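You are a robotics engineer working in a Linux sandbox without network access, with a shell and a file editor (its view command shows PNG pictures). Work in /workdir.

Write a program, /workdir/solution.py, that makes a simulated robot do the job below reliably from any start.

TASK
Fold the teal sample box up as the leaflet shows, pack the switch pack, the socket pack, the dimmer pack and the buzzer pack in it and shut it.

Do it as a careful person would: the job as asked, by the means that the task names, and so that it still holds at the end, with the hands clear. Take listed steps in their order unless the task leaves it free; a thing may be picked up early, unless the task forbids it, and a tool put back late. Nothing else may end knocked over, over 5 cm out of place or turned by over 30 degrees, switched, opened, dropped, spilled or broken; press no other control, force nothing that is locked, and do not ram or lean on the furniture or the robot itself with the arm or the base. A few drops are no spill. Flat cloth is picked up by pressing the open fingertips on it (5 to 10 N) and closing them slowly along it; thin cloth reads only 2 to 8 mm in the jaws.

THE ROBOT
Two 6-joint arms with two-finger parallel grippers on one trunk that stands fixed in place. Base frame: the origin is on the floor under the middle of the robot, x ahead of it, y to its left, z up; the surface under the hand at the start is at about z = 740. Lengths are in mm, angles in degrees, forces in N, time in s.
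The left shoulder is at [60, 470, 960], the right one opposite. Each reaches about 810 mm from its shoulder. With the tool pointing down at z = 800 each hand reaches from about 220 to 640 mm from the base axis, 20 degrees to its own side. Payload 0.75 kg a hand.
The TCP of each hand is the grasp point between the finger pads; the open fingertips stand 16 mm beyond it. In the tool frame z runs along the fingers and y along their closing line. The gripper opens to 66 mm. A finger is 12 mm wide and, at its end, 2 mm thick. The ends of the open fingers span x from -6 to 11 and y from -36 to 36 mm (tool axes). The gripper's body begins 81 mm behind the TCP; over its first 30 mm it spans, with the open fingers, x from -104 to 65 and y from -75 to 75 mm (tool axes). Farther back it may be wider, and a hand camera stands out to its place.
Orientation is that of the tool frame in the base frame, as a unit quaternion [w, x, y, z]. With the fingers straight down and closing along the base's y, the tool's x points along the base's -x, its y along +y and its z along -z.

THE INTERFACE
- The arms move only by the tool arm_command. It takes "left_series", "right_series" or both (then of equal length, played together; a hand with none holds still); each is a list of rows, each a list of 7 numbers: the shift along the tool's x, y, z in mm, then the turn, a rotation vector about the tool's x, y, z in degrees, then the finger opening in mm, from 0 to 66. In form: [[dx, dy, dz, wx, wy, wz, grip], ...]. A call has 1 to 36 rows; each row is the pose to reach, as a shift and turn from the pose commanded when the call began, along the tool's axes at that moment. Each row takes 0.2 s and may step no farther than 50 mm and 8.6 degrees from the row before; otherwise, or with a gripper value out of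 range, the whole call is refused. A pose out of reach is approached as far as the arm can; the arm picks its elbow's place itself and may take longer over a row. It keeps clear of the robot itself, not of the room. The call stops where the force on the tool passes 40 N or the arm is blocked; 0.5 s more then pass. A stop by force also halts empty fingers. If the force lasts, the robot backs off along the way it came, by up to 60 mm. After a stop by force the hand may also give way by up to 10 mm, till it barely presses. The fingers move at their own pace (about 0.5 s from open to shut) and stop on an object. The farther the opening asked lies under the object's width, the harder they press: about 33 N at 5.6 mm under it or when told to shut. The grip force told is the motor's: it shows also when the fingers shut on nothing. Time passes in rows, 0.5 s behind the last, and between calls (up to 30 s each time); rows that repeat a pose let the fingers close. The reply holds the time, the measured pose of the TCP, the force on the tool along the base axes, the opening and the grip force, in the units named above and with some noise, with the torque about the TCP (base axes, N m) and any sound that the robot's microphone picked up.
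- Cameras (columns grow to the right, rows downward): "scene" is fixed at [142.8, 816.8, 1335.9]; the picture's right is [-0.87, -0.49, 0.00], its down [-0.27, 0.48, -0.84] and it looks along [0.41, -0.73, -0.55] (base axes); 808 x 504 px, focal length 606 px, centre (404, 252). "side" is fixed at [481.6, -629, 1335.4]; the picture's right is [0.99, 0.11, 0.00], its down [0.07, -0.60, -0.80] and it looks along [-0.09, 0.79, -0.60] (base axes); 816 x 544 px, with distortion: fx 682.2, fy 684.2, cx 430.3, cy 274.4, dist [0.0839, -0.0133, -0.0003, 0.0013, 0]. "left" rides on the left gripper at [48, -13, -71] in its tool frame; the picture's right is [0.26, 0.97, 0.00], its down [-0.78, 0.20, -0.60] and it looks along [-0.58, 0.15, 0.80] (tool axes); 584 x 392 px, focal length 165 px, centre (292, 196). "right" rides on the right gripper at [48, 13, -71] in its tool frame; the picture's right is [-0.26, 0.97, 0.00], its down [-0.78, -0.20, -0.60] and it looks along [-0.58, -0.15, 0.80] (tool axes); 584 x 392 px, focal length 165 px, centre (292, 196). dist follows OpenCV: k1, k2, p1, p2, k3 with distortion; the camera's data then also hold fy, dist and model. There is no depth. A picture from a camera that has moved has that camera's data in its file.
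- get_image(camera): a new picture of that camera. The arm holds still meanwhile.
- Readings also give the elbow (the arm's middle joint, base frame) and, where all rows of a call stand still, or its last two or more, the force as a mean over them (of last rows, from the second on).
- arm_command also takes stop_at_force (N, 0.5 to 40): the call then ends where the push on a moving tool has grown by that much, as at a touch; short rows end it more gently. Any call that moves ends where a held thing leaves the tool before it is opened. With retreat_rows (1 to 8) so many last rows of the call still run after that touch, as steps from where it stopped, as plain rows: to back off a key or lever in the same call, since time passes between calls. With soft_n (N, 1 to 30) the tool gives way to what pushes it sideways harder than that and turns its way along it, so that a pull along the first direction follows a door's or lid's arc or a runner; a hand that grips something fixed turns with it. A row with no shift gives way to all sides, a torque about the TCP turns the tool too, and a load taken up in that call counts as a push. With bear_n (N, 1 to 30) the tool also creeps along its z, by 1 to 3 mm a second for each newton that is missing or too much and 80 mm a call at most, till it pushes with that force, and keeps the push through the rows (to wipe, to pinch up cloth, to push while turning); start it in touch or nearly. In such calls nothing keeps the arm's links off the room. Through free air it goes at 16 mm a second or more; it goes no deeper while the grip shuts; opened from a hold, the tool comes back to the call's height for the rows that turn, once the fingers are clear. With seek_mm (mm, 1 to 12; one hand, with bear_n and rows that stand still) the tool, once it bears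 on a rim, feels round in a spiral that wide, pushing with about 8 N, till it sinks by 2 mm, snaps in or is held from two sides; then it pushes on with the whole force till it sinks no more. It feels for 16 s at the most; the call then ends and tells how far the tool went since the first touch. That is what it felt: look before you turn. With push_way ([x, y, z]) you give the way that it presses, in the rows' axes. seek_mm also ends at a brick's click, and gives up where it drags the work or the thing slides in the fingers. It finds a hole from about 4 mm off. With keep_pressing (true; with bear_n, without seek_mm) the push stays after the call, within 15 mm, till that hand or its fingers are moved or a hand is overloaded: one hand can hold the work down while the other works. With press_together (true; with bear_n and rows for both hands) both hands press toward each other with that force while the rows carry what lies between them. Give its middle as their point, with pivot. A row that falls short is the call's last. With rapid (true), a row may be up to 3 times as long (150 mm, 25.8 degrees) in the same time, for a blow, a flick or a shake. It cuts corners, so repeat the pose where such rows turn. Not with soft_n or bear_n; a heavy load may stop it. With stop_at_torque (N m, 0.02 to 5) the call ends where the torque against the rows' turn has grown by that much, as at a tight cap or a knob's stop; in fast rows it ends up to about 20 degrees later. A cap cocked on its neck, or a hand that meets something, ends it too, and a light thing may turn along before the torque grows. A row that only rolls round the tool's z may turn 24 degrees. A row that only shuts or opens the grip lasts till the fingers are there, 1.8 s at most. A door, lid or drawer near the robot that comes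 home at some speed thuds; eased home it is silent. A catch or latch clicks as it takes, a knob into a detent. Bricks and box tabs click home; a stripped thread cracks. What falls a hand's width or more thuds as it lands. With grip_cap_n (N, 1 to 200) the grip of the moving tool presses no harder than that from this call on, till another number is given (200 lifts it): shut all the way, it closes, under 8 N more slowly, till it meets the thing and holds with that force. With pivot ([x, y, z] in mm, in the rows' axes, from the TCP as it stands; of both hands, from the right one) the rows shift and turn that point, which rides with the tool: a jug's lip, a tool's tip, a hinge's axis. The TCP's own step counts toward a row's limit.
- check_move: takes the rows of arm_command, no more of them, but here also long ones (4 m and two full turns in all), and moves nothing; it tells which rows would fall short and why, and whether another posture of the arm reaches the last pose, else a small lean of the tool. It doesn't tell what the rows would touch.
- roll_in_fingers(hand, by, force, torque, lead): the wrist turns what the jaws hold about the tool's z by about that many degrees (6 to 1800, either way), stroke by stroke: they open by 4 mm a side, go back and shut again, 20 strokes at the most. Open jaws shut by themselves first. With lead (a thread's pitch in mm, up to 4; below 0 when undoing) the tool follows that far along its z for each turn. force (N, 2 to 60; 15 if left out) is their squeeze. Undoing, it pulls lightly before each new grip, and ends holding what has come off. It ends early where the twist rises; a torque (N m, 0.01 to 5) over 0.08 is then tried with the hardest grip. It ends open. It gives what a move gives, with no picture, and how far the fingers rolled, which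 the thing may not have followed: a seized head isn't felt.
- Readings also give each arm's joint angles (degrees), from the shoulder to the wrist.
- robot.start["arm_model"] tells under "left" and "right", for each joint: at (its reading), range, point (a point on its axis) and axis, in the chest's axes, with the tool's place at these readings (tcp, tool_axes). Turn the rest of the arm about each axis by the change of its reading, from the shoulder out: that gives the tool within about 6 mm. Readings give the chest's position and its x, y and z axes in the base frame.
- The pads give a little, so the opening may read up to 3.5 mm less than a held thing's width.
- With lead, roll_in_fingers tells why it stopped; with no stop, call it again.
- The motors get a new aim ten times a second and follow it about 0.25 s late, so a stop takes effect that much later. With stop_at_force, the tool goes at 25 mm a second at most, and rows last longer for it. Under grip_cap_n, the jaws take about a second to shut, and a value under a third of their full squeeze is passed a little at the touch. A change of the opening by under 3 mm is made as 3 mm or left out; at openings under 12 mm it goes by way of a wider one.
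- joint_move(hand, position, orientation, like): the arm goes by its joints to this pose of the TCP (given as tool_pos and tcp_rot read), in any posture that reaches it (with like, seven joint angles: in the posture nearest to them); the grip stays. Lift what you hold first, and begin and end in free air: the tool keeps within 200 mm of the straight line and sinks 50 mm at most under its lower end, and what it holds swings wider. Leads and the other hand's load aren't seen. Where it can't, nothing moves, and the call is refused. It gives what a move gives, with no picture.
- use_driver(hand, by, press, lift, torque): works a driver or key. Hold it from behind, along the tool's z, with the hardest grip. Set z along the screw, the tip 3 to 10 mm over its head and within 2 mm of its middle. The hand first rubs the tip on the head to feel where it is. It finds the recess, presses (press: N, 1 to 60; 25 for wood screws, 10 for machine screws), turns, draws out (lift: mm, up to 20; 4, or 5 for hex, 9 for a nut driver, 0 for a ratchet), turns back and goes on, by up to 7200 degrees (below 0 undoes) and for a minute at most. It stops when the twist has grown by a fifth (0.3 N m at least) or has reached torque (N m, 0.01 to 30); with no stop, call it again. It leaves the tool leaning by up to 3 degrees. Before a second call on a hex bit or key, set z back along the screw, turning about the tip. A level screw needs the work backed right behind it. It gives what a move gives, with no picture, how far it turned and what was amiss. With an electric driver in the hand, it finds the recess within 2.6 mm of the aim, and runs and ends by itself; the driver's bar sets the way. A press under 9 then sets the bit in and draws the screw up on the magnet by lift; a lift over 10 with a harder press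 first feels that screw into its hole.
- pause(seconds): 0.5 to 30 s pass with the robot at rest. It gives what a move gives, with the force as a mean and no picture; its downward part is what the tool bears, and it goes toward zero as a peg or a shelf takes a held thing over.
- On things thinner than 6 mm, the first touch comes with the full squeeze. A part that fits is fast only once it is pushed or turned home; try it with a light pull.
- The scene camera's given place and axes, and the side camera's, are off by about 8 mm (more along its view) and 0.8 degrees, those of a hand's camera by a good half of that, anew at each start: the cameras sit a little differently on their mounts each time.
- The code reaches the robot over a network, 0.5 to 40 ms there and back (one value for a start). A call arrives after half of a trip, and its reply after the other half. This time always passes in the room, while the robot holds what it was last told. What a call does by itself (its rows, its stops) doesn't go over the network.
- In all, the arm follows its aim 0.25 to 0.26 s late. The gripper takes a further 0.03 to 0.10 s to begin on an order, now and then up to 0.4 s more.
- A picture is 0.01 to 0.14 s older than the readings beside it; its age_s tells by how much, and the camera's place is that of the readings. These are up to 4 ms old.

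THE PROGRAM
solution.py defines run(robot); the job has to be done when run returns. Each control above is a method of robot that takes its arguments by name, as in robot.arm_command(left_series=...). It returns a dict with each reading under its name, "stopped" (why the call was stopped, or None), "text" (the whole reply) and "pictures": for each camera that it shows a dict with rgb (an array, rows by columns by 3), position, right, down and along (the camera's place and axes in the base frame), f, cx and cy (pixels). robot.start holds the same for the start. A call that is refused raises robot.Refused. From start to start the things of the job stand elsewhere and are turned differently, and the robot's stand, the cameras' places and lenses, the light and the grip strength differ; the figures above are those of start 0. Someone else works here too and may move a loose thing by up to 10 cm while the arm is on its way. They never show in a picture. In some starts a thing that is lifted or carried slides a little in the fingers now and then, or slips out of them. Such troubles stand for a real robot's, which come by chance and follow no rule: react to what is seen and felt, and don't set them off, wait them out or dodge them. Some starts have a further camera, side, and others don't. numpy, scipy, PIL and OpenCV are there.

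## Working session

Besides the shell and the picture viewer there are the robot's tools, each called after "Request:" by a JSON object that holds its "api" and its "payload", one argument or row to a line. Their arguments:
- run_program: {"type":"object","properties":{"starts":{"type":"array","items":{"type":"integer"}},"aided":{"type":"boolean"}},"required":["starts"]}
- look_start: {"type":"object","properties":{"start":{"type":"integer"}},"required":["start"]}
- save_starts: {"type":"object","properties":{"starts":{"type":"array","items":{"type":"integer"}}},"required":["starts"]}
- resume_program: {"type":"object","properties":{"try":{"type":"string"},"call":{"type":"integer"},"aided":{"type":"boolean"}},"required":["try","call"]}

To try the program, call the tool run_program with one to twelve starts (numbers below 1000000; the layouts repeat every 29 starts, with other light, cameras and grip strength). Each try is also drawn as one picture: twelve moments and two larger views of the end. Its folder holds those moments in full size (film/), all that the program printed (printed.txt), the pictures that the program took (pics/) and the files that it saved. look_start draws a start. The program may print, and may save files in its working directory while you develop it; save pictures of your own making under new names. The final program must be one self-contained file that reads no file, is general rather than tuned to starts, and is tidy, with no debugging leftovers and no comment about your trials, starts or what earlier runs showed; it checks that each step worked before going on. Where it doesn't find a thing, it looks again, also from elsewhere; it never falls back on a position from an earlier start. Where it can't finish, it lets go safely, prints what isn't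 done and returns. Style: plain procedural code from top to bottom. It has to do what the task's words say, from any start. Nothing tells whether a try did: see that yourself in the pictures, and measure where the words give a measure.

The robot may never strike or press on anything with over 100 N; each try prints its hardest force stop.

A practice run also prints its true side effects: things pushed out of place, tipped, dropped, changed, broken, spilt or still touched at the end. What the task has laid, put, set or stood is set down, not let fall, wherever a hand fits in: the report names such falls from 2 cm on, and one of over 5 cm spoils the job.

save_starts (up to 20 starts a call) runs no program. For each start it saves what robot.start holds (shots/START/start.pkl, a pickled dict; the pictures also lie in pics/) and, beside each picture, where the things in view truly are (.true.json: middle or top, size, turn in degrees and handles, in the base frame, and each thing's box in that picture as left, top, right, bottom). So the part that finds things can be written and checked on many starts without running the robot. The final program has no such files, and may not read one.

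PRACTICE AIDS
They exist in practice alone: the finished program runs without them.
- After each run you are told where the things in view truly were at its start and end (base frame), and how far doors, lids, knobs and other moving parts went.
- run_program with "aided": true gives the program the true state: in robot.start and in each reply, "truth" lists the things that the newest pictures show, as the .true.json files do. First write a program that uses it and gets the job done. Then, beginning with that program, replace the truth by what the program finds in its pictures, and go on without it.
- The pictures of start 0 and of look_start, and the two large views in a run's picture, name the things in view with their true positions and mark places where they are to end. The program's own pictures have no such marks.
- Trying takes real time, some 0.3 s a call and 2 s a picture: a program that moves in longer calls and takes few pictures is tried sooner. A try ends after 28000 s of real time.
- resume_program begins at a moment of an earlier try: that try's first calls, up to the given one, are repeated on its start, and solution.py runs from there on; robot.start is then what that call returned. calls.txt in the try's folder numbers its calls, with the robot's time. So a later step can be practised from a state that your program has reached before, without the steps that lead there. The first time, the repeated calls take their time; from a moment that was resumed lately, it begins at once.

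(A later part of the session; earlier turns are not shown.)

```bash
cd /workdir; cat src/a_base.py; cat src/c_model.py
```

```text
"""Fold the teal sample box, pack the four packs in it and shut it.

Lengths are in mm, angles in degrees and forces in N. The box frame has its origin on the table under the middle of
the box's floor, y toward the lid and z up. A pose is (position, rotation, finger opening) of a tool.
"""
import functools
import itertools
import re

import cv2
import numpy as np
from scipy.ndimage import map_coordinates
from scipy.optimize import least_squares
from scipy.spatial.transform import Rotation

S = {}  # all that is known about the robot and the scene, filled in by run()


class GiveUp(Exception):
    """The job cannot go on; the text says why."""


# ---------------------------------------------------------------- geometry

EX, EY, EZ = np.eye(3)
TABLE = 740.0


def sin(a):
    return np.sin(np.radians(a))


def cos(a):
    return np.cos(np.radians(a))


def atan(y, x):
    return np.degrees(np.arctan2(y, x))


def wrap(a):
    return (a + 180) % 360 - 180


def norm(v):
    return np.linalg.norm(v, axis=-1)


def unit(v):
    v = np.asarray(v, float)
    return v / norm(v)[..., None]


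def rot(axis, a):
    """Rotation matrices about the coordinate axis 0, 1 or 2."""
    R = np.zeros(np.shape(a) + (3, 3))
    i, j = (axis + 1) % 3, (axis + 2) % 3
    R[..., axis, axis] = 1
    R[..., i, i] = R[..., j, j] = cos(a)
    R[..., j, i] = sin(a)
    R[..., i, j] = -sin(a)
    return R


def exp_rot(v):
    return Rotation.from_rotvec(np.radians(v)).as_matrix()


def log_rot(R):
    return np.degrees(Rotation.from_matrix(R).as_rotvec())


def frame(z, y):
    """The rotation with this z axis and, as nearly as may be, this y axis."""
    z = unit(z)
    y = unit(y - z * np.dot(y, z))
    return np.column_stack([np.cross(y, z), y, z])


def placed(points, spot):
    """Points of a thing's own frame in the base frame, when it lies on the table at spot = (x, y, yaw)."""
    return np.asarray(points) @ rot(2, spot[2]).T + [spot[0], spot[1], TABLE]


def unplaced(points, spot):
    return (np.asarray(points) - [spot[0], spot[1], TABLE]) @ rot(2, spot[2])


def beyond(polygon, points):
    """How far points lie outside a convex, anticlockwise polygon (below zero inside)."""
    along = unit(np.roll(polygon, -1, 0) - polygon)
    out = np.c_[along[:, 1], -along[:, 0]]
    return (points[..., :2] @ out.T - (polygon * out).sum(1)).max(-1)


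def hull(points):
    return cv2.convexHull(np.asarray(points, np.float32)[:, :2].copy())[:, 0].astype(float)


def cuboid_distance(points, middle, half):
    return norm(np.maximum(np.abs(points - middle) - half, 0))


# ---------------------------------------------------------------- the arms

HANDS = ("left", "right")
OTHER = {"left": "right", "right": "left"}
SIDE = {"left": 1, "right": -1}
SHOULDER = {hand: np.array([60.0, 470 * SIDE[hand], 960]) for hand in HANDS}
UPPER, CRANK, FORE, WRIST = 300.0, 59.55, 300.0, 199.7
JOINT_LOW = np.array([-175, -104, 2, -175, -105, -175.0])
JOINT_HIGH = np.array([175, 70, 178, 175, 126, 175.0])
TIP = np.array([3.8, 0, 16])  # the middle of the fingertips' edge in the tool frame
DOWN = np.diag([-1.0, 1, -1])
# Balls (x, y, z, radius) that cover one finger and the gripper's body with its cameras, in the tool frame.
FINGER = np.array([[3, 2, 8, 7], [1, 7, -12, 13], [0, 13, -34, 20], [0, 17, -58, 26]], float)
BODY = np.array([[0, y, -90, 23] for y in (-60, -30, 0, 30, 60)] + [
    [50, 0, -84, 24], [-90, 0, -120, 34], [-55, 0, -125, 27], [-10, 0, -120, 33], [0, 0, -160, 37], [0, 0, -200, 35]])
RADII = np.r_[FINGER[:, 3], FINGER[:, 3], BODY[:, 3], [31] * 5]
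CHEST = (200, 835)  # front and top of the trunk's plate


def forward(hand, q):
    """The tool's position and rotation at joint angles q."""
    s = SIDE[hand]
    R = rot(2, -s * q[0]) @ rot(1, q[1])
    p = SHOULDER[hand] + R @ [CRANK, 0, UPPER]
    R = R @ rot(1, q[2] - 90)
    p = p + FORE * R[:, 0]
    R = R @ rot(0, -s * q[3]) @ rot(1, q[4]) @ rot(0, -s * q[5])
    return p + WRIST * R[:, 0], R @ rot(1, 90)


def inverse(hand, p, R):
    """Joint angles for any array of tool poses, the wrist's distance from the shoulder, and the elbow's place."""
    s = SIDE[hand]
    d = p - WRIST * R[..., 2] - SHOULDER[hand]
    azimuth, out, stretch = atan(d[..., 1], d[..., 0]), norm(d[..., :2]), norm(d)
    upper = np.hypot(UPPER, CRANK)
    spread = np.arccos(np.clip((upper ** 2 + stretch ** 2 - FORE ** 2) / (2 * upper * stretch), -1, 1))
    rise = atan(d[..., 2], out) + np.degrees(spread)
    lift = 90 - rise - atan(CRANK, UPPER)
    dip = -atan(d[..., 2] - upper * sin(rise), out - upper * cos(rise))
    M = np.swapaxes(rot(2, azimuth) @ rot(1, dip), -1, -2) @ R @ rot(1, -90)
    q = np.stack([-s * azimuth, lift, dip - lift + 90, -s * atan(M[..., 1, 0], -M[..., 2, 0]),
                  np.degrees(np.arccos(np.clip(M[..., 0, 0], -1, 1))), -s * atan(M[..., 0, 1], M[..., 0, 2])], -1)
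    elbow = SHOULDER[hand] + upper * np.stack([cos(rise) * cos(azimuth), cos(rise) * sin(azimuth), sin(rise)], -1)
    return q, stretch, elbow


def jacobian(hand, q, at=np.zeros(3)):
    p, R = forward(hand, q)
    moved = [forward(hand, q + d) for d in 0.01 * np.eye(6)]
    return np.array([np.r_[p1 + R1 @ at - p - R @ at, log_rot(R1 @ R.T)] for p1, R1 in moved]).T / 0.01


def hand_balls(p, R, opening):
    """The middles of the balls that cover a hand, for any array of poses."""
    finger = FINGER[:, :3] + np.asarray(opening)[..., None, None] / 2 * EY
    body = np.broadcast_to(BODY[:, :3], finger.shape[:-2] + (len(BODY), 3))
    return p[..., None, :] + np.concatenate([finger, finger * [1, -1, 1], body], -2) @ np.swapaxes(R, -1, -2)


def arm_balls(hand, p, R, opening):
    """The same with the forearm."""
    wrist, elbow = (p - WRIST * R[..., 2])[..., None, :], inverse(hand, p, R)[2][..., None, :]
    return np.concatenate([hand_balls(p, R, opening), wrist + (elbow - wrist) * np.c_[[.15, .3, .5, .75, 1]]], -2)


def ball_gap(a, b):
    """The least gap between two hands, each given as balls at one or more poses."""
    ra, rb = (np.resize(RADII[:x.shape[-2]], x.size // 3) for x in (a, b))
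    a, b = a.reshape(-1, 3), b.reshape(-1, 3)
    square = (a * a).sum(1)[:, None] + (b * b).sum(1) - 2 * a @ b.T
    return (np.sqrt(np.maximum(square, 0)) - ra[:, None] - rb).min()


def stacked(poses):
    return tuple(np.array(x, float) for x in zip(*poses))


def aim(point, z, y, opening, finger=0, squeeze=0):
    """The pose with tool axes z and y that has the middle between the fingertips, or finger +1 or -1, at point."""
    R = frame(z, np.asarray(y, float))
    return point - R @ (TIP + finger * opening / 2 * EY), R, max(opening - squeeze, 0)


def shifted(pose, by, opening=None):
    return pose[0] + by, pose[1], pose[2] if opening is None else opening


# ---------------------------------------------------------------- the box and the packs

CARD = 3.0
PACK = np.array([54.0, 42, 30])
PACK_HUES = {"switch pack": 215, "socket pack": 25, "dimmer pack": 275, "buzzer pack": 358}
PACK_PLACES = ([34.5, 26], [-34.5, 26], [34.5, -23], [-34.5, -23])


def both_sides(half):
    return half + [(-x, y) for x, y in half[::-1]]


def blank():
    """The flat blank: name -> (parent, a point on its crease, the way from there across it, its outline)."""
    panels = {
        "floor": (None, (0, 69), (0, -1), both_sides([(84, -69), (84, 69)])),
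        "front wall": ("floor", (0, -69), (0, -1), both_sides([(85, -119), (85, -69)])),
        "wall top": ("front wall", (0, -119), (0, -1), both_sides([(81.5, -126), (81.5, -119)])),
        "inner wall": ("wall top", (0, -126), (0, -1), both_sides([(78.5, -175), (81.5, -126)])),
        "back wall": ("floor", (0, 69), (0, 1), both_sides([(84, 69), (84, 119.4)])),
        "lid": ("back wall", (0, 119.4), (0, 1), both_sides([(79.7, 119.4), (79.7, 247)])),
        "flap": ("lid", (0, 247), (0, 1), both_sides([(75, 247), (63.1, 289)]))}
    ear = [(87.5, 65.7), (132.3, 65.7), (132.3, 102.8), (122.3, 123), (87.5, 123)]
    wing = [(79.7, 124.9), (88.2, 127.1), (95.8, 132), (103.2, 139.5), (112.4, 153), (121.7, 171.2), (121.7, 224.1),
            (79.7, 240.7)]
    for side, s in (("left ", -1), ("right ", 1)):
        panels[side + "side"] = ("floor", (84 * s, 0), (s, 0), [(x * s, y) for x, y in (
            (84, -65.7), (134.2, -65.7), (134.2, 65.7), (84, 65.7))])
        panels[side + "back ear"] = (side + "side", (0, 65.7), (0, 1), [(x * s, y) for x, y in ear])
        panels[side + "front ear"] = (side + "side", (0, -65.7), (0, -1),
                                      [(x * s, -y - 3.5 * (y > 70)) for x, y in ear])
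        panels[side + "wing"] = ("lid", (79.7 * s, 197), (s, 0), [(x * s, y) for x, y in wing])
    return {name: (parent, np.r_[at, CARD / 2], np.r_[way, 0.0], hull(outline))
            for name, (parent, at, way, outline) in panels.items()}


PANELS = blank()
NAMES = list(PANELS)
FLAT = dict.fromkeys(NAMES, 0.0)  # crease angles; that of the floor is its tilt about the back wall's crease


def folded(angles):
    """For each panel the rotation and the shift that take its points from the flat blank to the box frame."""
    moves = {None: (np.eye(3), np.zeros(3))}
    for name, (parent, at, way, _) in PANELS.items():
        R, t = moves[parent]
        turn = rot(0, angles[name] * way[1]) if way[1] else rot(1, -angles[name] * way[0])
        moves[name] = (R @ turn, t + R @ (at - turn @ at))
    return np.array([moves[name][0] for name in NAMES]), np.array([moves[name][1] for name in NAMES])


def rim_samples():
    """Points along all panels' edges: panel, point, outward direction, and whether the edge is a cut one."""
    rows = []
    for i, (name, (_, _, _, outline)) in enumerate(PANELS.items()):
        creases = [(at, way) for child, (parent, at, way, _) in PANELS.items() if parent and name in (child, parent)]
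        for a, b in zip(outline, np.roll(outline, -1, 0)):
            length, along = norm(b - a), unit(b - a)
            cut = not any(max(abs((end - at[:2]) @ way[:2]) for end in (a, b)) < 0.5 for at, way in creases)
            count = int((length - 4) / 5) + 1
            for p in a + along * (2 + (np.arange(count)[:, None] + .5) / count * (length - 4)):
                tab = name == "inner wall" and p[1] < -174 and 27 < abs(p[0]) < 64
                if length > 8 and not tab:
                    rows.append((i, np.r_[p, CARD / 2], [along[1], -along[0], 0], cut))
    return [np.array(column) for column in zip(*rows)]


RIM_PANEL, RIM_POINT, RIM_OUT, RIM_CUT = rim_samples()


def rim(angles):
    """The edge samples in the box frame."""
    R, t = folded(angles)
    return np.einsum("nij,nj->ni", R[RIM_PANEL], RIM_POINT) + t[RIM_PANEL]


def rest_after(angle):
    """Where a crease springs back to after it was folded this far."""
    return max(0.63 * angle - 11, 0)


# ---------------------------------------------------------------- hand poses for each step, in the box frame

def lever_pose(name, way, inset, height, tilt, opening, squeeze=0):
    """One fingertip stands inset from a panel's crease, and the hand tilts so that the other one comes over it."""
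    roll, along = way
    _, at, out, _ = PANELS[name]
    point = at * [1, 1, 0] + along * np.cross(EZ, out) - inset * out + height * EZ
    z, y = out * sin(tilt) - EZ * cos(tilt), out * cos(tilt) + EZ * sin(tilt)
    return aim(point, z, -roll * y, opening, roll, squeeze)


def lever_stroke(length, start, end):
    """The inset and the rows (panel angle, tilt, opening) that fold a panel of this length as far as one grip can."""
    inset = min((63.2 if start < 12 else 61) - length * cos(start) - sin(start) * (1.5 - .114 * length), length + 4)
    along, tilt, bite, rows = np.linspace(1, length, 50), -2.1 if start < 8 else 0, None, []
    for angle in np.arange(start, end + 1):
        x = along * cos(angle) + 1.5 * sin(angle) + inset
        z = along * sin(angle) - 1.5 * cos(angle) - (1 if angle < 12 else 1.5)
        if bite is None:
            bite = max(0, z[-1] * cos(tilt) - x[-1] * sin(tilt))
        elif angle - tilt < 60:
            tilt = atan(z[-1], x[-1]) - np.degrees(np.arcsin(bite / np.hypot(x[-1], z[-1])))
        else:
            tilt += np.clip(min(40, atan(z[33], x[33])) - tilt, -2, 1)
        depth, across = z * cos(tilt) - x * sin(tilt), x * cos(tilt) + z * sin(tilt)
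        rows.append((angle, tilt, (across - .114 * depth)[depth >= min(0, depth.max())].max() - 1))
        if tilt > 41 or (inset < length and across[-1] < 18):
            break
    return inset, rows


def press_pose(way, height=0):
    """Shut fingertips on a point, with the hand leaning toward an azimuth."""
    point, azimuth, lean, roll = way
    R = rot(2, azimuth) @ rot(1, lean) @ DOWN @ rot(2, roll)
    return aim(np.add(point, (height + 5 * sin(lean) * abs(cos(roll))) * EZ), R[:, 2], R[:, 1], 0)


def ear_pose(name, way, angle, opening=0, height=0):
    """A pinch on an ear of an upright side."""
    roll, lean = way
    sx, sy = PANELS[PANELS[name][0]][2][0], PANELS[name][2][1]
    out, face = np.array([-sx * sin(angle), sy * cos(angle), 0]), np.array([sx * cos(angle), sy * sin(angle), 0])
    point = [sx * 85, sy * 65.7, 27 + height] + 42 * out
    return aim(point, out * sin(lean) - EZ * cos(lean), roll * face, opening)


def front_pose(way, y, z, lean, opening=0, finger=0, squeeze=0):
    """Jaws across the front wall, leaning outward; finger 1 is the inner one."""
    roll, x, sway = way
    R = rot(1, sway) @ rot(0, lean)
    return aim(np.array([x, y, z]), -R[:, 2], roll * R[:, 1], opening, roll * finger, squeeze)


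def inner_wall_point(front, top, inner, along):
    """(y, z) of a point on that face of the inner wall which lay on the table."""
    way = [np.array([-cos(a), sin(a)]) for a in (front, front + top, front + top + inner, front + top + inner - 90)]
    return [-69, CARD / 2] + 50 * way[0] + 7 * way[1] + along * way[2] + CARD / 2 * way[3]


def roll_pose(way, slope):
    """The inner finger bears on the inner wall, which points at this slope; the outer one backs the front wall."""
    y, z = inner_wall_point(87, np.interp(slope, [110, 180, 270], [20, 68, 80]),
                            np.interp(slope, [110, 180, 270], [3, 25, 103]), 36)
    lean = np.interp(slope, [110, 160, 200, 250], [30, 34, 20, 2])
    outer = np.interp(slope, [110, 150, 200, 240], [-84, -76, -73.5, -72])
    return front_pose(way, y, max(z, 21), lean, (y - outer) / cos(lean), 1)


def seat_pose(way, height):
    """Open fingertips across the top of the rolled front wall."""
    roll, lean = way
    return aim(np.array([0, -64.5, 54 + height]), EY * sin(lean) - EZ * cos(lean), roll * EX, 50)


def tip_up_pose(way, angle, opening=0, height=0):
    """A pinch on the front wall while the tray is tipped up about the back wall's crease."""
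    p, R, _ = front_pose(way, -65.5, 16 + height, 0)
    at, turn = PANELS["floor"][1], rot(0, -angle)
    return at + turn @ (p - at), turn @ R, opening


def wall_pose(way, opening=0, height=0):
    """A pinch on an upright wall, to slide the box by."""
    name, along, roll, sway = way
    _, at, out, _ = PANELS[name]
    side = np.cross(EZ, out)
    point = at * [1, 1, 0] + along * side + (18 + height) * EZ - out * (3.5 if name == "front wall" else -1)
    return aim(point, -side * sin(sway) - EZ * cos(sway), roll * out, opening)


def lid_pose(way, back, lid, along):
    """The front finger on the outside of the lid, along from its crease."""
    roll, x = way
    point = np.array([x, 69, CARD / 2]) + sum(length * np.array([0, cos(a), sin(a)]) for length, a in (
        (50.4, back), (along, back + lid), (2.5, back + lid - 90)))
    return aim(point, rot(0, -37) @ -EZ, roll * rot(0, -37) @ EY, 60, -roll)


def corner_pose(way, tilt):
    """The rear finger behind the back wall, and the front one tilted down on the lid."""
    roll, x = way
    return aim(np.array([x, 71.5, 38]), rot(0, -tilt) @ -EZ, roll * rot(0, -tilt) @ EY, 60, roll)


def guide_pose(way, y, z):
    """Fingertips in front of the lid's flap."""
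    roll, azimuth = way
    R = rot(2, azimuth) @ rot(1, 45) @ DOWN
    return aim(np.array([0, y, z]), R[:, 2], roll * R[:, 1], 0)
```

```bash
cd /workdir; cat src/e_plan.py src/study.py; cat dev/mot.py
```

```text
# ---------------------------------------------------------------- choosing hands, grips and places

ROOMY, ENOUGH = 12, 4  # the room wanted when a place is chosen, and that needed to go ahead
LENGTH = {"left side": 50.2, "right side": 50.2, "inner wall": 49, "left wing": 42, "right wing": 42, "flap": 42}
SIDES = ["left side", "right side"]
EARS = ["left front ear", "right front ear", "left back ear", "right back ear"]
LID_PARTS = ["left wing", "right wing", "flap"]


def leaflet_distance(points):
    """The distance from the leaflet, whose face leans back."""
    if S["leaflet"] is None:
        return np.full(points.shape[:-1], 999.0)
    return 0.92 * beyond(S["leaflet"], points) + 0.39 * (points[..., 2] - TABLE)


def room(hand, p, R, opening, spare=()):
    """How much room a hand has at poses, toward its joints' limits, the trunk, the table, the leaflet and the packs."""
    q, stretch, _ = inverse(hand, p, R)
    balls = arm_balls(hand, p, R, opening)
    gap = np.hypot(np.maximum(balls[..., 0] - CHEST[0], 0), np.maximum(balls[..., 2] - CHEST[1], 0))
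    gap = np.minimum(gap, leaflet_distance(balls))
    gap[..., 8:] = np.minimum(gap[..., 8:], balls[..., 8:, 2] - TABLE + ROOMY)
    for name, spot in S["packs"].items():
        if name not in spare:
            gap = np.minimum(gap, cuboid_distance(unplaced(balls, spot), PACK * EZ / 2, PACK / 2) + ENOUGH)
    joints = np.minimum(q - JOINT_LOW, JOINT_HIGH - q).min(-1) + ENOUGH
    return np.min([(gap - RADII).min(-1), 601 - stretch, stretch - 230, joints, q[..., 4] - 2], 0), q


def stroke_room(hand, poses, spot, spare=()):
    """The least room along each of many strokes, given in the frame of a thing at spot."""
    p, R, opening = poses
    space, q = room(hand, placed(p, spot), rot(2, spot[2]) @ R, opening, spare)
    return np.where((np.abs(np.diff(q, axis=-2)) > 170).any((-1, -2)), -99, space.min(-1))


def strokes(ways, poses_of, cost_of=lambda way: 0):
    ways = list(ways)
    return ways, stacked(stacked(poses_of(way)) for way in ways), np.array([cost_of(way) for way in ways], float)


def presses(points, azimuths, leans):
    """The ways to hold the box down at one of these points, clear of its upright sides."""
    ways = []
    for way in itertools.product(points, azimuths, leans, (0, 90, 180, 270)):
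        balls = hand_balls(*press_pose(way)) * [1, 1, 1]
        balls[:, 0] = np.abs(balls[:, 0])
        if (cuboid_distance(balls, [88, 0, 26], [6, 127, 26]) - RADII[:len(balls)]).min() > 3:
            ways.append(way)
    return strokes(ways, lambda way: [press_pose(way), press_pose(way, 50)], lambda way: way[2] / 10)


@functools.cache
def choices(step):
    """For a step: the working hand's strokes, the helping hand's, and the gaps between the two hands."""
    rolls, helping = (1, -1), None
    if step in LENGTH:
        deep, along = LENGTH[step] + 4, (0, 30, -30) if "side" in step or step == "flap" else (0,)
        working = strokes(itertools.product(rolls, along), lambda way: [
            lever_pose(step, way, inset, height, tilt, opening) for inset, height, tilt, opening in (
                (deep, 70, 0, 66), (67 - deep, 4, -2, 66), (67 - deep, 4, 20, 62), (67 - deep, 4, 41, 56),
                (deep if step != "inner wall" else 18, 4, 38, 35))], lambda way: abs(way[1]) / 10)
    elif step in EARS:
        working = strokes(itertools.product(rolls, (0, 12)), lambda way: [ear_pose(step, way, 0, 36, 60)] + [
            ear_pose(step, way, angle) for angle in range(0, 171, 17)], lambda way: way[1] / 3)
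        helping = presses([(x, y, CARD) for x in (-55, 0, 55) for y in (-158, 0, 105, 200)], range(0, 360, 30),
                          (20, 38))
    elif step == "roll":
        working = strokes(itertools.product(rolls, (0, 30, -30), (0, 10, -10, 20, -20)), lambda way: [
            front_pose(way, -190, 6, 25), front_pose(way, -130, 70, 25)] + [
            roll_pose(way, slope) for slope in (120, 150, 180, 210, 270)] + [front_pose(way, -65.5, 12, 0, 10)],
            lambda way: abs(way[2]) / 3 + abs(way[1]) / 15)
        helping = presses([(x, y, CARD) for x in (-25, 0, 25) for y in (15, 30)], range(45, 136, 15), (25, 33))
    elif step == "seat":
        working = strokes(itertools.product(rolls, (0, 12, -12)), lambda way: [seat_pose(way, 40), seat_pose(way, 0)],
                          lambda way: abs(way[1]) / 3)
    elif step == "tip up":
        working = strokes(itertools.product(rolls, (0, 30, -30), (0, 15, -15)), lambda way: [
            tip_up_pose(way, 0, 34, 60)] + [tip_up_pose(way, angle) for angle in range(0, 97, 16)],
            lambda way: abs(way[2]) / 3 + abs(way[1]) / 15)
    elif step == "lid":
        working = strokes(itertools.product(rolls, (0, 30, -30)), lambda way: [
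            shifted(lid_pose(way, 24, 0, 110), 50 * EY), lid_pose(way, 60, 0, 110), lid_pose(way, 90, 0, 110),
            lid_pose(way, 90, 30, 82), corner_pose(way, 37)], lambda way: abs(way[1]) / 15)
        helping = presses([(x, -66.5, 52) for x in (0, -40, 40)], range(-120, -59, 15), (30, 42))
    else:
        working = strokes(itertools.product(rolls, (0, 30, -30)), lambda way: [
            corner_pose(way, tilt) for tilt in (37, 25)], lambda way: abs(way[1]) / 15)
        helping = strokes(itertools.product(rolls, (-90, -105, -75, -120, -60)), lambda way: [
            guide_pose(way, -105, 80), guide_pose(way, -52, 78), guide_pose(way, -55, 60)],
            lambda way: abs(way[1] + 90) / 10)
    if helping is None:
        return working, None, None
    together = slice(0, 5) if step == "roll" else slice(None)
    gaps = [[ball_gap(a[together], b) for b in hand_balls(*helping[1])] for a in hand_balls(*working[1])]
    return working, helping, np.array(gaps)


def best_way(step, spot, hands=HANDS, least=ENOUGH):
    """(score, room, hand, its way, the other hand's way) for a step with the box at spot, or None."""
    working, helping, gaps = choices(step)
    found = []
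    for hand in hands:
        space = stroke_room(hand, working[1], spot)[:, None]
        if space.max() < least:
            continue
        cost = working[2][:, None]
        if helping:
            space = np.minimum(np.minimum(space, gaps + 6), stroke_room(OTHER[hand], helping[1], spot))
            cost = cost + helping[2]
        score = np.where(space >= least, np.minimum(space, 22) - cost, -np.inf)
        for i, j in zip(*np.unravel_index(np.argsort(-score, None)[:12], score.shape)):
            if space[i, j] < least:
                break
            if helping:
                arms = [arm_balls(h, placed(p[k], spot), rot(2, spot[2]) @ R[k], opening[k])
                        for h, (p, R, opening), k in ((hand, working[1], i), (OTHER[hand], helping[1], j))]
                if ball_gap(arms[0][:5] if step == "roll" else arms[0], arms[1]) + 6 < least:
                    continue
            found.append((score[i, j], space[i, j], hand, working[0][i], helping[0][j] if helping else None))
            break
    return max(found, key=lambda f: f[0], default=None)


import sys,time
exec(''.join(open(f).read() for f in ('a_base.py','c_model.py','e_plan.py')))
S.update(leaflet=None,packs={})
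t=time.time()
steps=SIDES+EARS+['inner wall','roll','seat','tip up']+LID_PARTS+['lid','tuck']
for s in steps: c=choices(s);print(s,len(c[0][0]),c[1] and len(c[1][0]),c[2] is not None and np.round(c[2].max()),round(time.time()-t,1))
for yaw in (0,30,-30):
  print('yaw',yaw,' rows x, cols y=320..-40; letters = steps failing: s sides,1-4 ears,i,r,t seat,p,w,l,k')
  for x in range(520,299,-40):
    print(x,*[(''.join(ch for s,ch in zip(steps,'SS1234irtpwwflk') if best_way(s,(x,y,yaw),least=ROOMY) is None) or '.').ljust(9) for y in range(320,-41,-40)])
print(time.time()-t)
import time, pickle
S={'log':[],'n':0}
HANDS=('left','right')
ELO=np.array([-.17,.1,-.1,-.17,-.27,-.22]);EHI=np.array([.17,2.1,.8,.17,.27,.22])
KQ=np.radians([200,220,220,60,100,20])
DOWN=np.diag([-1.,1,-1]);EZ=np.array([0,0,1.]);TIP=np.array([3.8,0,16])
def unit(v):
    v=np.asarray(v,float);return v/np.linalg.norm(v)
def frame(z,y):
    z=unit(z);y=unit(np.asarray(y,float)-z*np.dot(y,z));return np.column_stack([np.cross(y,z),y,z])
def jac(h,q,at=np.zeros(3)):
    p,R=fk(h,q);J=np.zeros((6,6));t=p+R@at
    for j in range(6):
        d=q.copy();d[j]+=0.01;p1,R1=fk(h,d);J[:3,j]=(p1+R1@at-t)/.01;J[3:,j]=lg(R1@R.T)/.01
    return J
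def qread(r,h):
    q=q6(r,h);p,R=fk(h,q);J=jac(h,q);w=np.array([1/.12]*3+[1/.06]*3);A=J*w[:,None]
    e=np.r_[np.array(r[h+'_tool_pos'])-p,lg(q2R(r[h+'_tcp_rot'])@R.T)]*w
    return q+np.linalg.solve(A.T@A+np.eye(6)/.035**2,A.T@e)
def init(robot):
    S['robot']=robot;r=robot.start;S['r']=r
    for h in HANDS:
        q=qread(r,h);S[h]=dict(qc=q-(ELO+EHI)/2,q=q,qm=q.copy(),qd=q.copy(),g=r[h+'_width'],off=np.zeros(6))
BODY=np.array([[0,y,-90,23] for y in (-60,-30,0,30,60)]+[[50,0,-84,24],[-90,0,-120,34],[-55,0,-125,27],[-10,0,-120,33],[0,0,-160,37],[0,0,-200,35]],float)
FING=np.array([[3,2,8,7],[1,7,-12,13],[0,13,-34,20],[0,17,-58,26]],float)
def spheres(h,q,g):
    p,R,e,w=fk(h,q,True);f=FING+[0,g/2,0,0];T=np.vstack([f,f*[1,-1,1,1],BODY])
    return np.vstack([np.c_[p+T[:,:3]@R.T,T[:,3]],[[*(w+(e-w)*t),31] for t in (.15,.3,.45,.6,.8,1)]])
def gaps(a,b):
    hh=(np.linalg.norm(a[:,None,:3]-b[None,:,:3],axis=2)-a[:,None,3]-b[None,:,3]).min()
    return hh,(np.hypot(np.maximum(a[:,0]-200,0),np.maximum(a[:,2]-835,0))-a[:,3]).min()
def pose(h): return fk(h,S[h]['qd']+S[h]['off'])
def meas(h): return fk(h,S[h]['qm']+S[h]['off'])
def path(h,wps,step,astep):
    p,R=pose(h);out=[]
    for p1,R1,g1 in wps:
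        p1=np.array(p1,float);w=lg(R.T@R1)
        n=max(1,int(np.ceil(max(np.linalg.norm(p1-p)/step,np.linalg.norm(w)/astep)-1e-6)))
        out+=[(p+(p1-p)*i/n,R@rv(w*i/n),g1) for i in range(1,n+1)]
        p,R=p1,R1
    return out
def go(step=22,astep=5.5,hold=0,left=None,right=None,free=True,push={},**kw):
    P={h:path(h,w,step,astep) for h,w in (('left',left),('right',right)) if w}
    n=max(len(v) for v in P.values())+hold
    for h in P: P[h]+=[P[h][-1]]*(n-len(P[h]))
    for k in range(0,n,30):
        a={};end={}
        for h in P:
            c=S[h];p0,R0=fk(h,c['qc']);q=c['q'].copy();e=np.clip(q-c['qc']+c.get('f',0),ELO,EHI);rows=[]
            for p,R,g in P[h][k:k+30]:
                qd=ik(h,p,R,q+c['off'])
                if qd is None: raise RuntimeError(f'{h} cannot reach {np.round(p)}')
                ot=HANDS[h=='left'];gp=gaps(spheres(h,qd,min(g,66)),spheres(ot,S[ot]['qd']+S[ot]['off'],S[ot]['g']))
                if (len(P)==1 and gp[0]<0) or gp[1]<0 or (qd<QLO).any() or (qd>QHI).any(): raise RuntimeError(f'{h} at {np.round(p)} gaps {np.round(gp)} q {np.round(qd)}')
                qd=qd-c['off'];e=np.clip(e-12*(qd-q)*(EHI-ELO),ELO,EHI);q=qd;f=np.zeros(6)
                if h in push:
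                    f=jac(h,q,TIP)[:3].T@np.array(push[h],float)*(0.0573/KQ)
                    e=np.clip(e-4*f*(EHI-ELO),ELO,EHI)
                pc,Rc=fk(h,qd-e+f);rows.append([float(x) for x in (*(R0.T@(pc-p0)),*lg(R0.T@Rc),g)])
            a[h+'_series']=rows;end[h]=(q,q-e+f,g,e,f)
        A={x:np.vstack([[0]*6+[v[0][6]],v]) for x,v in a.items()}
        m=np.ceil(np.max([np.maximum(np.linalg.norm(np.diff(v[:,:3],axis=0),axis=1)/46,np.linalg.norm(np.diff(v[:,3:6],axis=0),axis=1)/8.2) for v in A.values()],0)+1e-9).astype(int)
        a={x:[(v[i]+(v[i+1]-v[i])*j/m[i]).tolist() for i in range(len(m)) for j in range(1,m[i]+1)] for x,v in A.items()}
        r=S['robot'].arm_command(**a,**kw);S['r']=r;S['n']+=1
        for h in HANDS:
            c=S[h];q=qread(r,h);
            if h in P and not r['stopped'] and np.abs(q-end[h][0]).max()>4: print('SHORT',h,np.round(q-end[h][0],1),r['text'][-200:])
            moved=np.abs(q-c['qm'])>0.2;c['qm']=q
            if r['stopped'] and (h in P or 'measured one' in r['stopped']):
                c.update(q=q,qd=q.copy(),qc=q-(0 if 'measured one' in r['stopped'] else (ELO+EHI)/2),f=0)
            elif h in P:
                qd,qc,g,e,f=end[h];fr=free and h not in push
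                if fr:
                    at=((e<=ELO+1e-6)|(e>=EHI-1e-6))&moved
                    qc=np.where(at,qc+0.7*np.clip(q-qd,-.5,.5),q-np.clip(q-qc,ELO,EHI))
                c.update(q=q.copy() if fr else qd.copy(),qd=qd,qc=qc,g=g,f=f)
        if r['stopped']: print('STOP',r['stopped'][:110]);break
    return r
def settle(h,tol=0.6,n=4):
    for i in range(n):
        p,R=pose(h);m,M=meas(h)
        if np.linalg.norm(m+M@TIP-p-R@TIP)<tol: break
        go(**{h:[(p,R,S[h]['g'])]})
def jgo(h,p,R,g,**kw):
    q0=S[h]['qd']+S[h]['off'];q=ik(h,p,R);m=int(np.abs(q-q0).max()/5)+1
    return go(**{h:[(*fk(h,q0+(q-q0)*i/m),g) for i in range(1,m+1)]},step=35,astep=7,**kw)
def shot(cam):
    r=S['robot'].get_image(camera=cam);c=r['pictures'][cam];S['n']+=1
    S['log'].append(dict(cam=cam,pic=c,r={k:v for k,v in S['r'].items() if k not in('pictures','truth')},truth=r.get('truth'),st={h:dict(S[h]) for h in HANDS}))
    return c
SHORT={'left side':'LS','right side':'RS','left front ear':'LF','right front ear':'RF','left back ear':'LB','right back ear':'RB','front wall':'FW','wall top':'WT','inner wall':'IW','back wall':'BW','lid':'LID','left lid wing':'LW','right lid wing':'RW','lid flap':'FL'}
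def tr(tag='',show=True):
    T={t['name']:t for t in (S['r'].get('truth') or [])}
    b=T.get('teal sample box')
    if show: print(tag,'TRUE',(b['centre'],b['yaw'],b['tilt']) if b else None,' '.join(f"{s}={T['teal sample box '+n]['now']:.0f}" for n,s in SHORT.items() if 'teal sample box '+n in T and abs(T['teal sample box '+n]['now'])>=0.5))
    return T
def rep(h,tag='',at=TIP):
    r=S['r'];p,R=pose(h);m,M=meas(h);o,B=S['box']
    print(tag,h[0],'tip',np.round(B.T@(m+M@at-o),1),'err',np.round(B.T@(m+M@at-p-R@at),1),'F',np.round(B.T@r[h+'_ft_force']),'w',r[h+'_width'],*[l for l in r['text'].split('\n') if any(w in l for w in ('click','thud','sound','heard'))])
def dump(): pickle.dump(S['log'],open('log.pkl','wb'))

def mark(name):
    print('MARK',name,S['n']);pickle.dump({k:v for k,v in S.items() if k not in('robot','log')}|{'r':{k:v for k,v in S['r'].items() if k!='pictures'}},open(f'state_{name}.pkl','wb'))
def restore(robot):
    S.update(pickle.loads(bytes.fromhex(STATE)));S['robot']=robot
```

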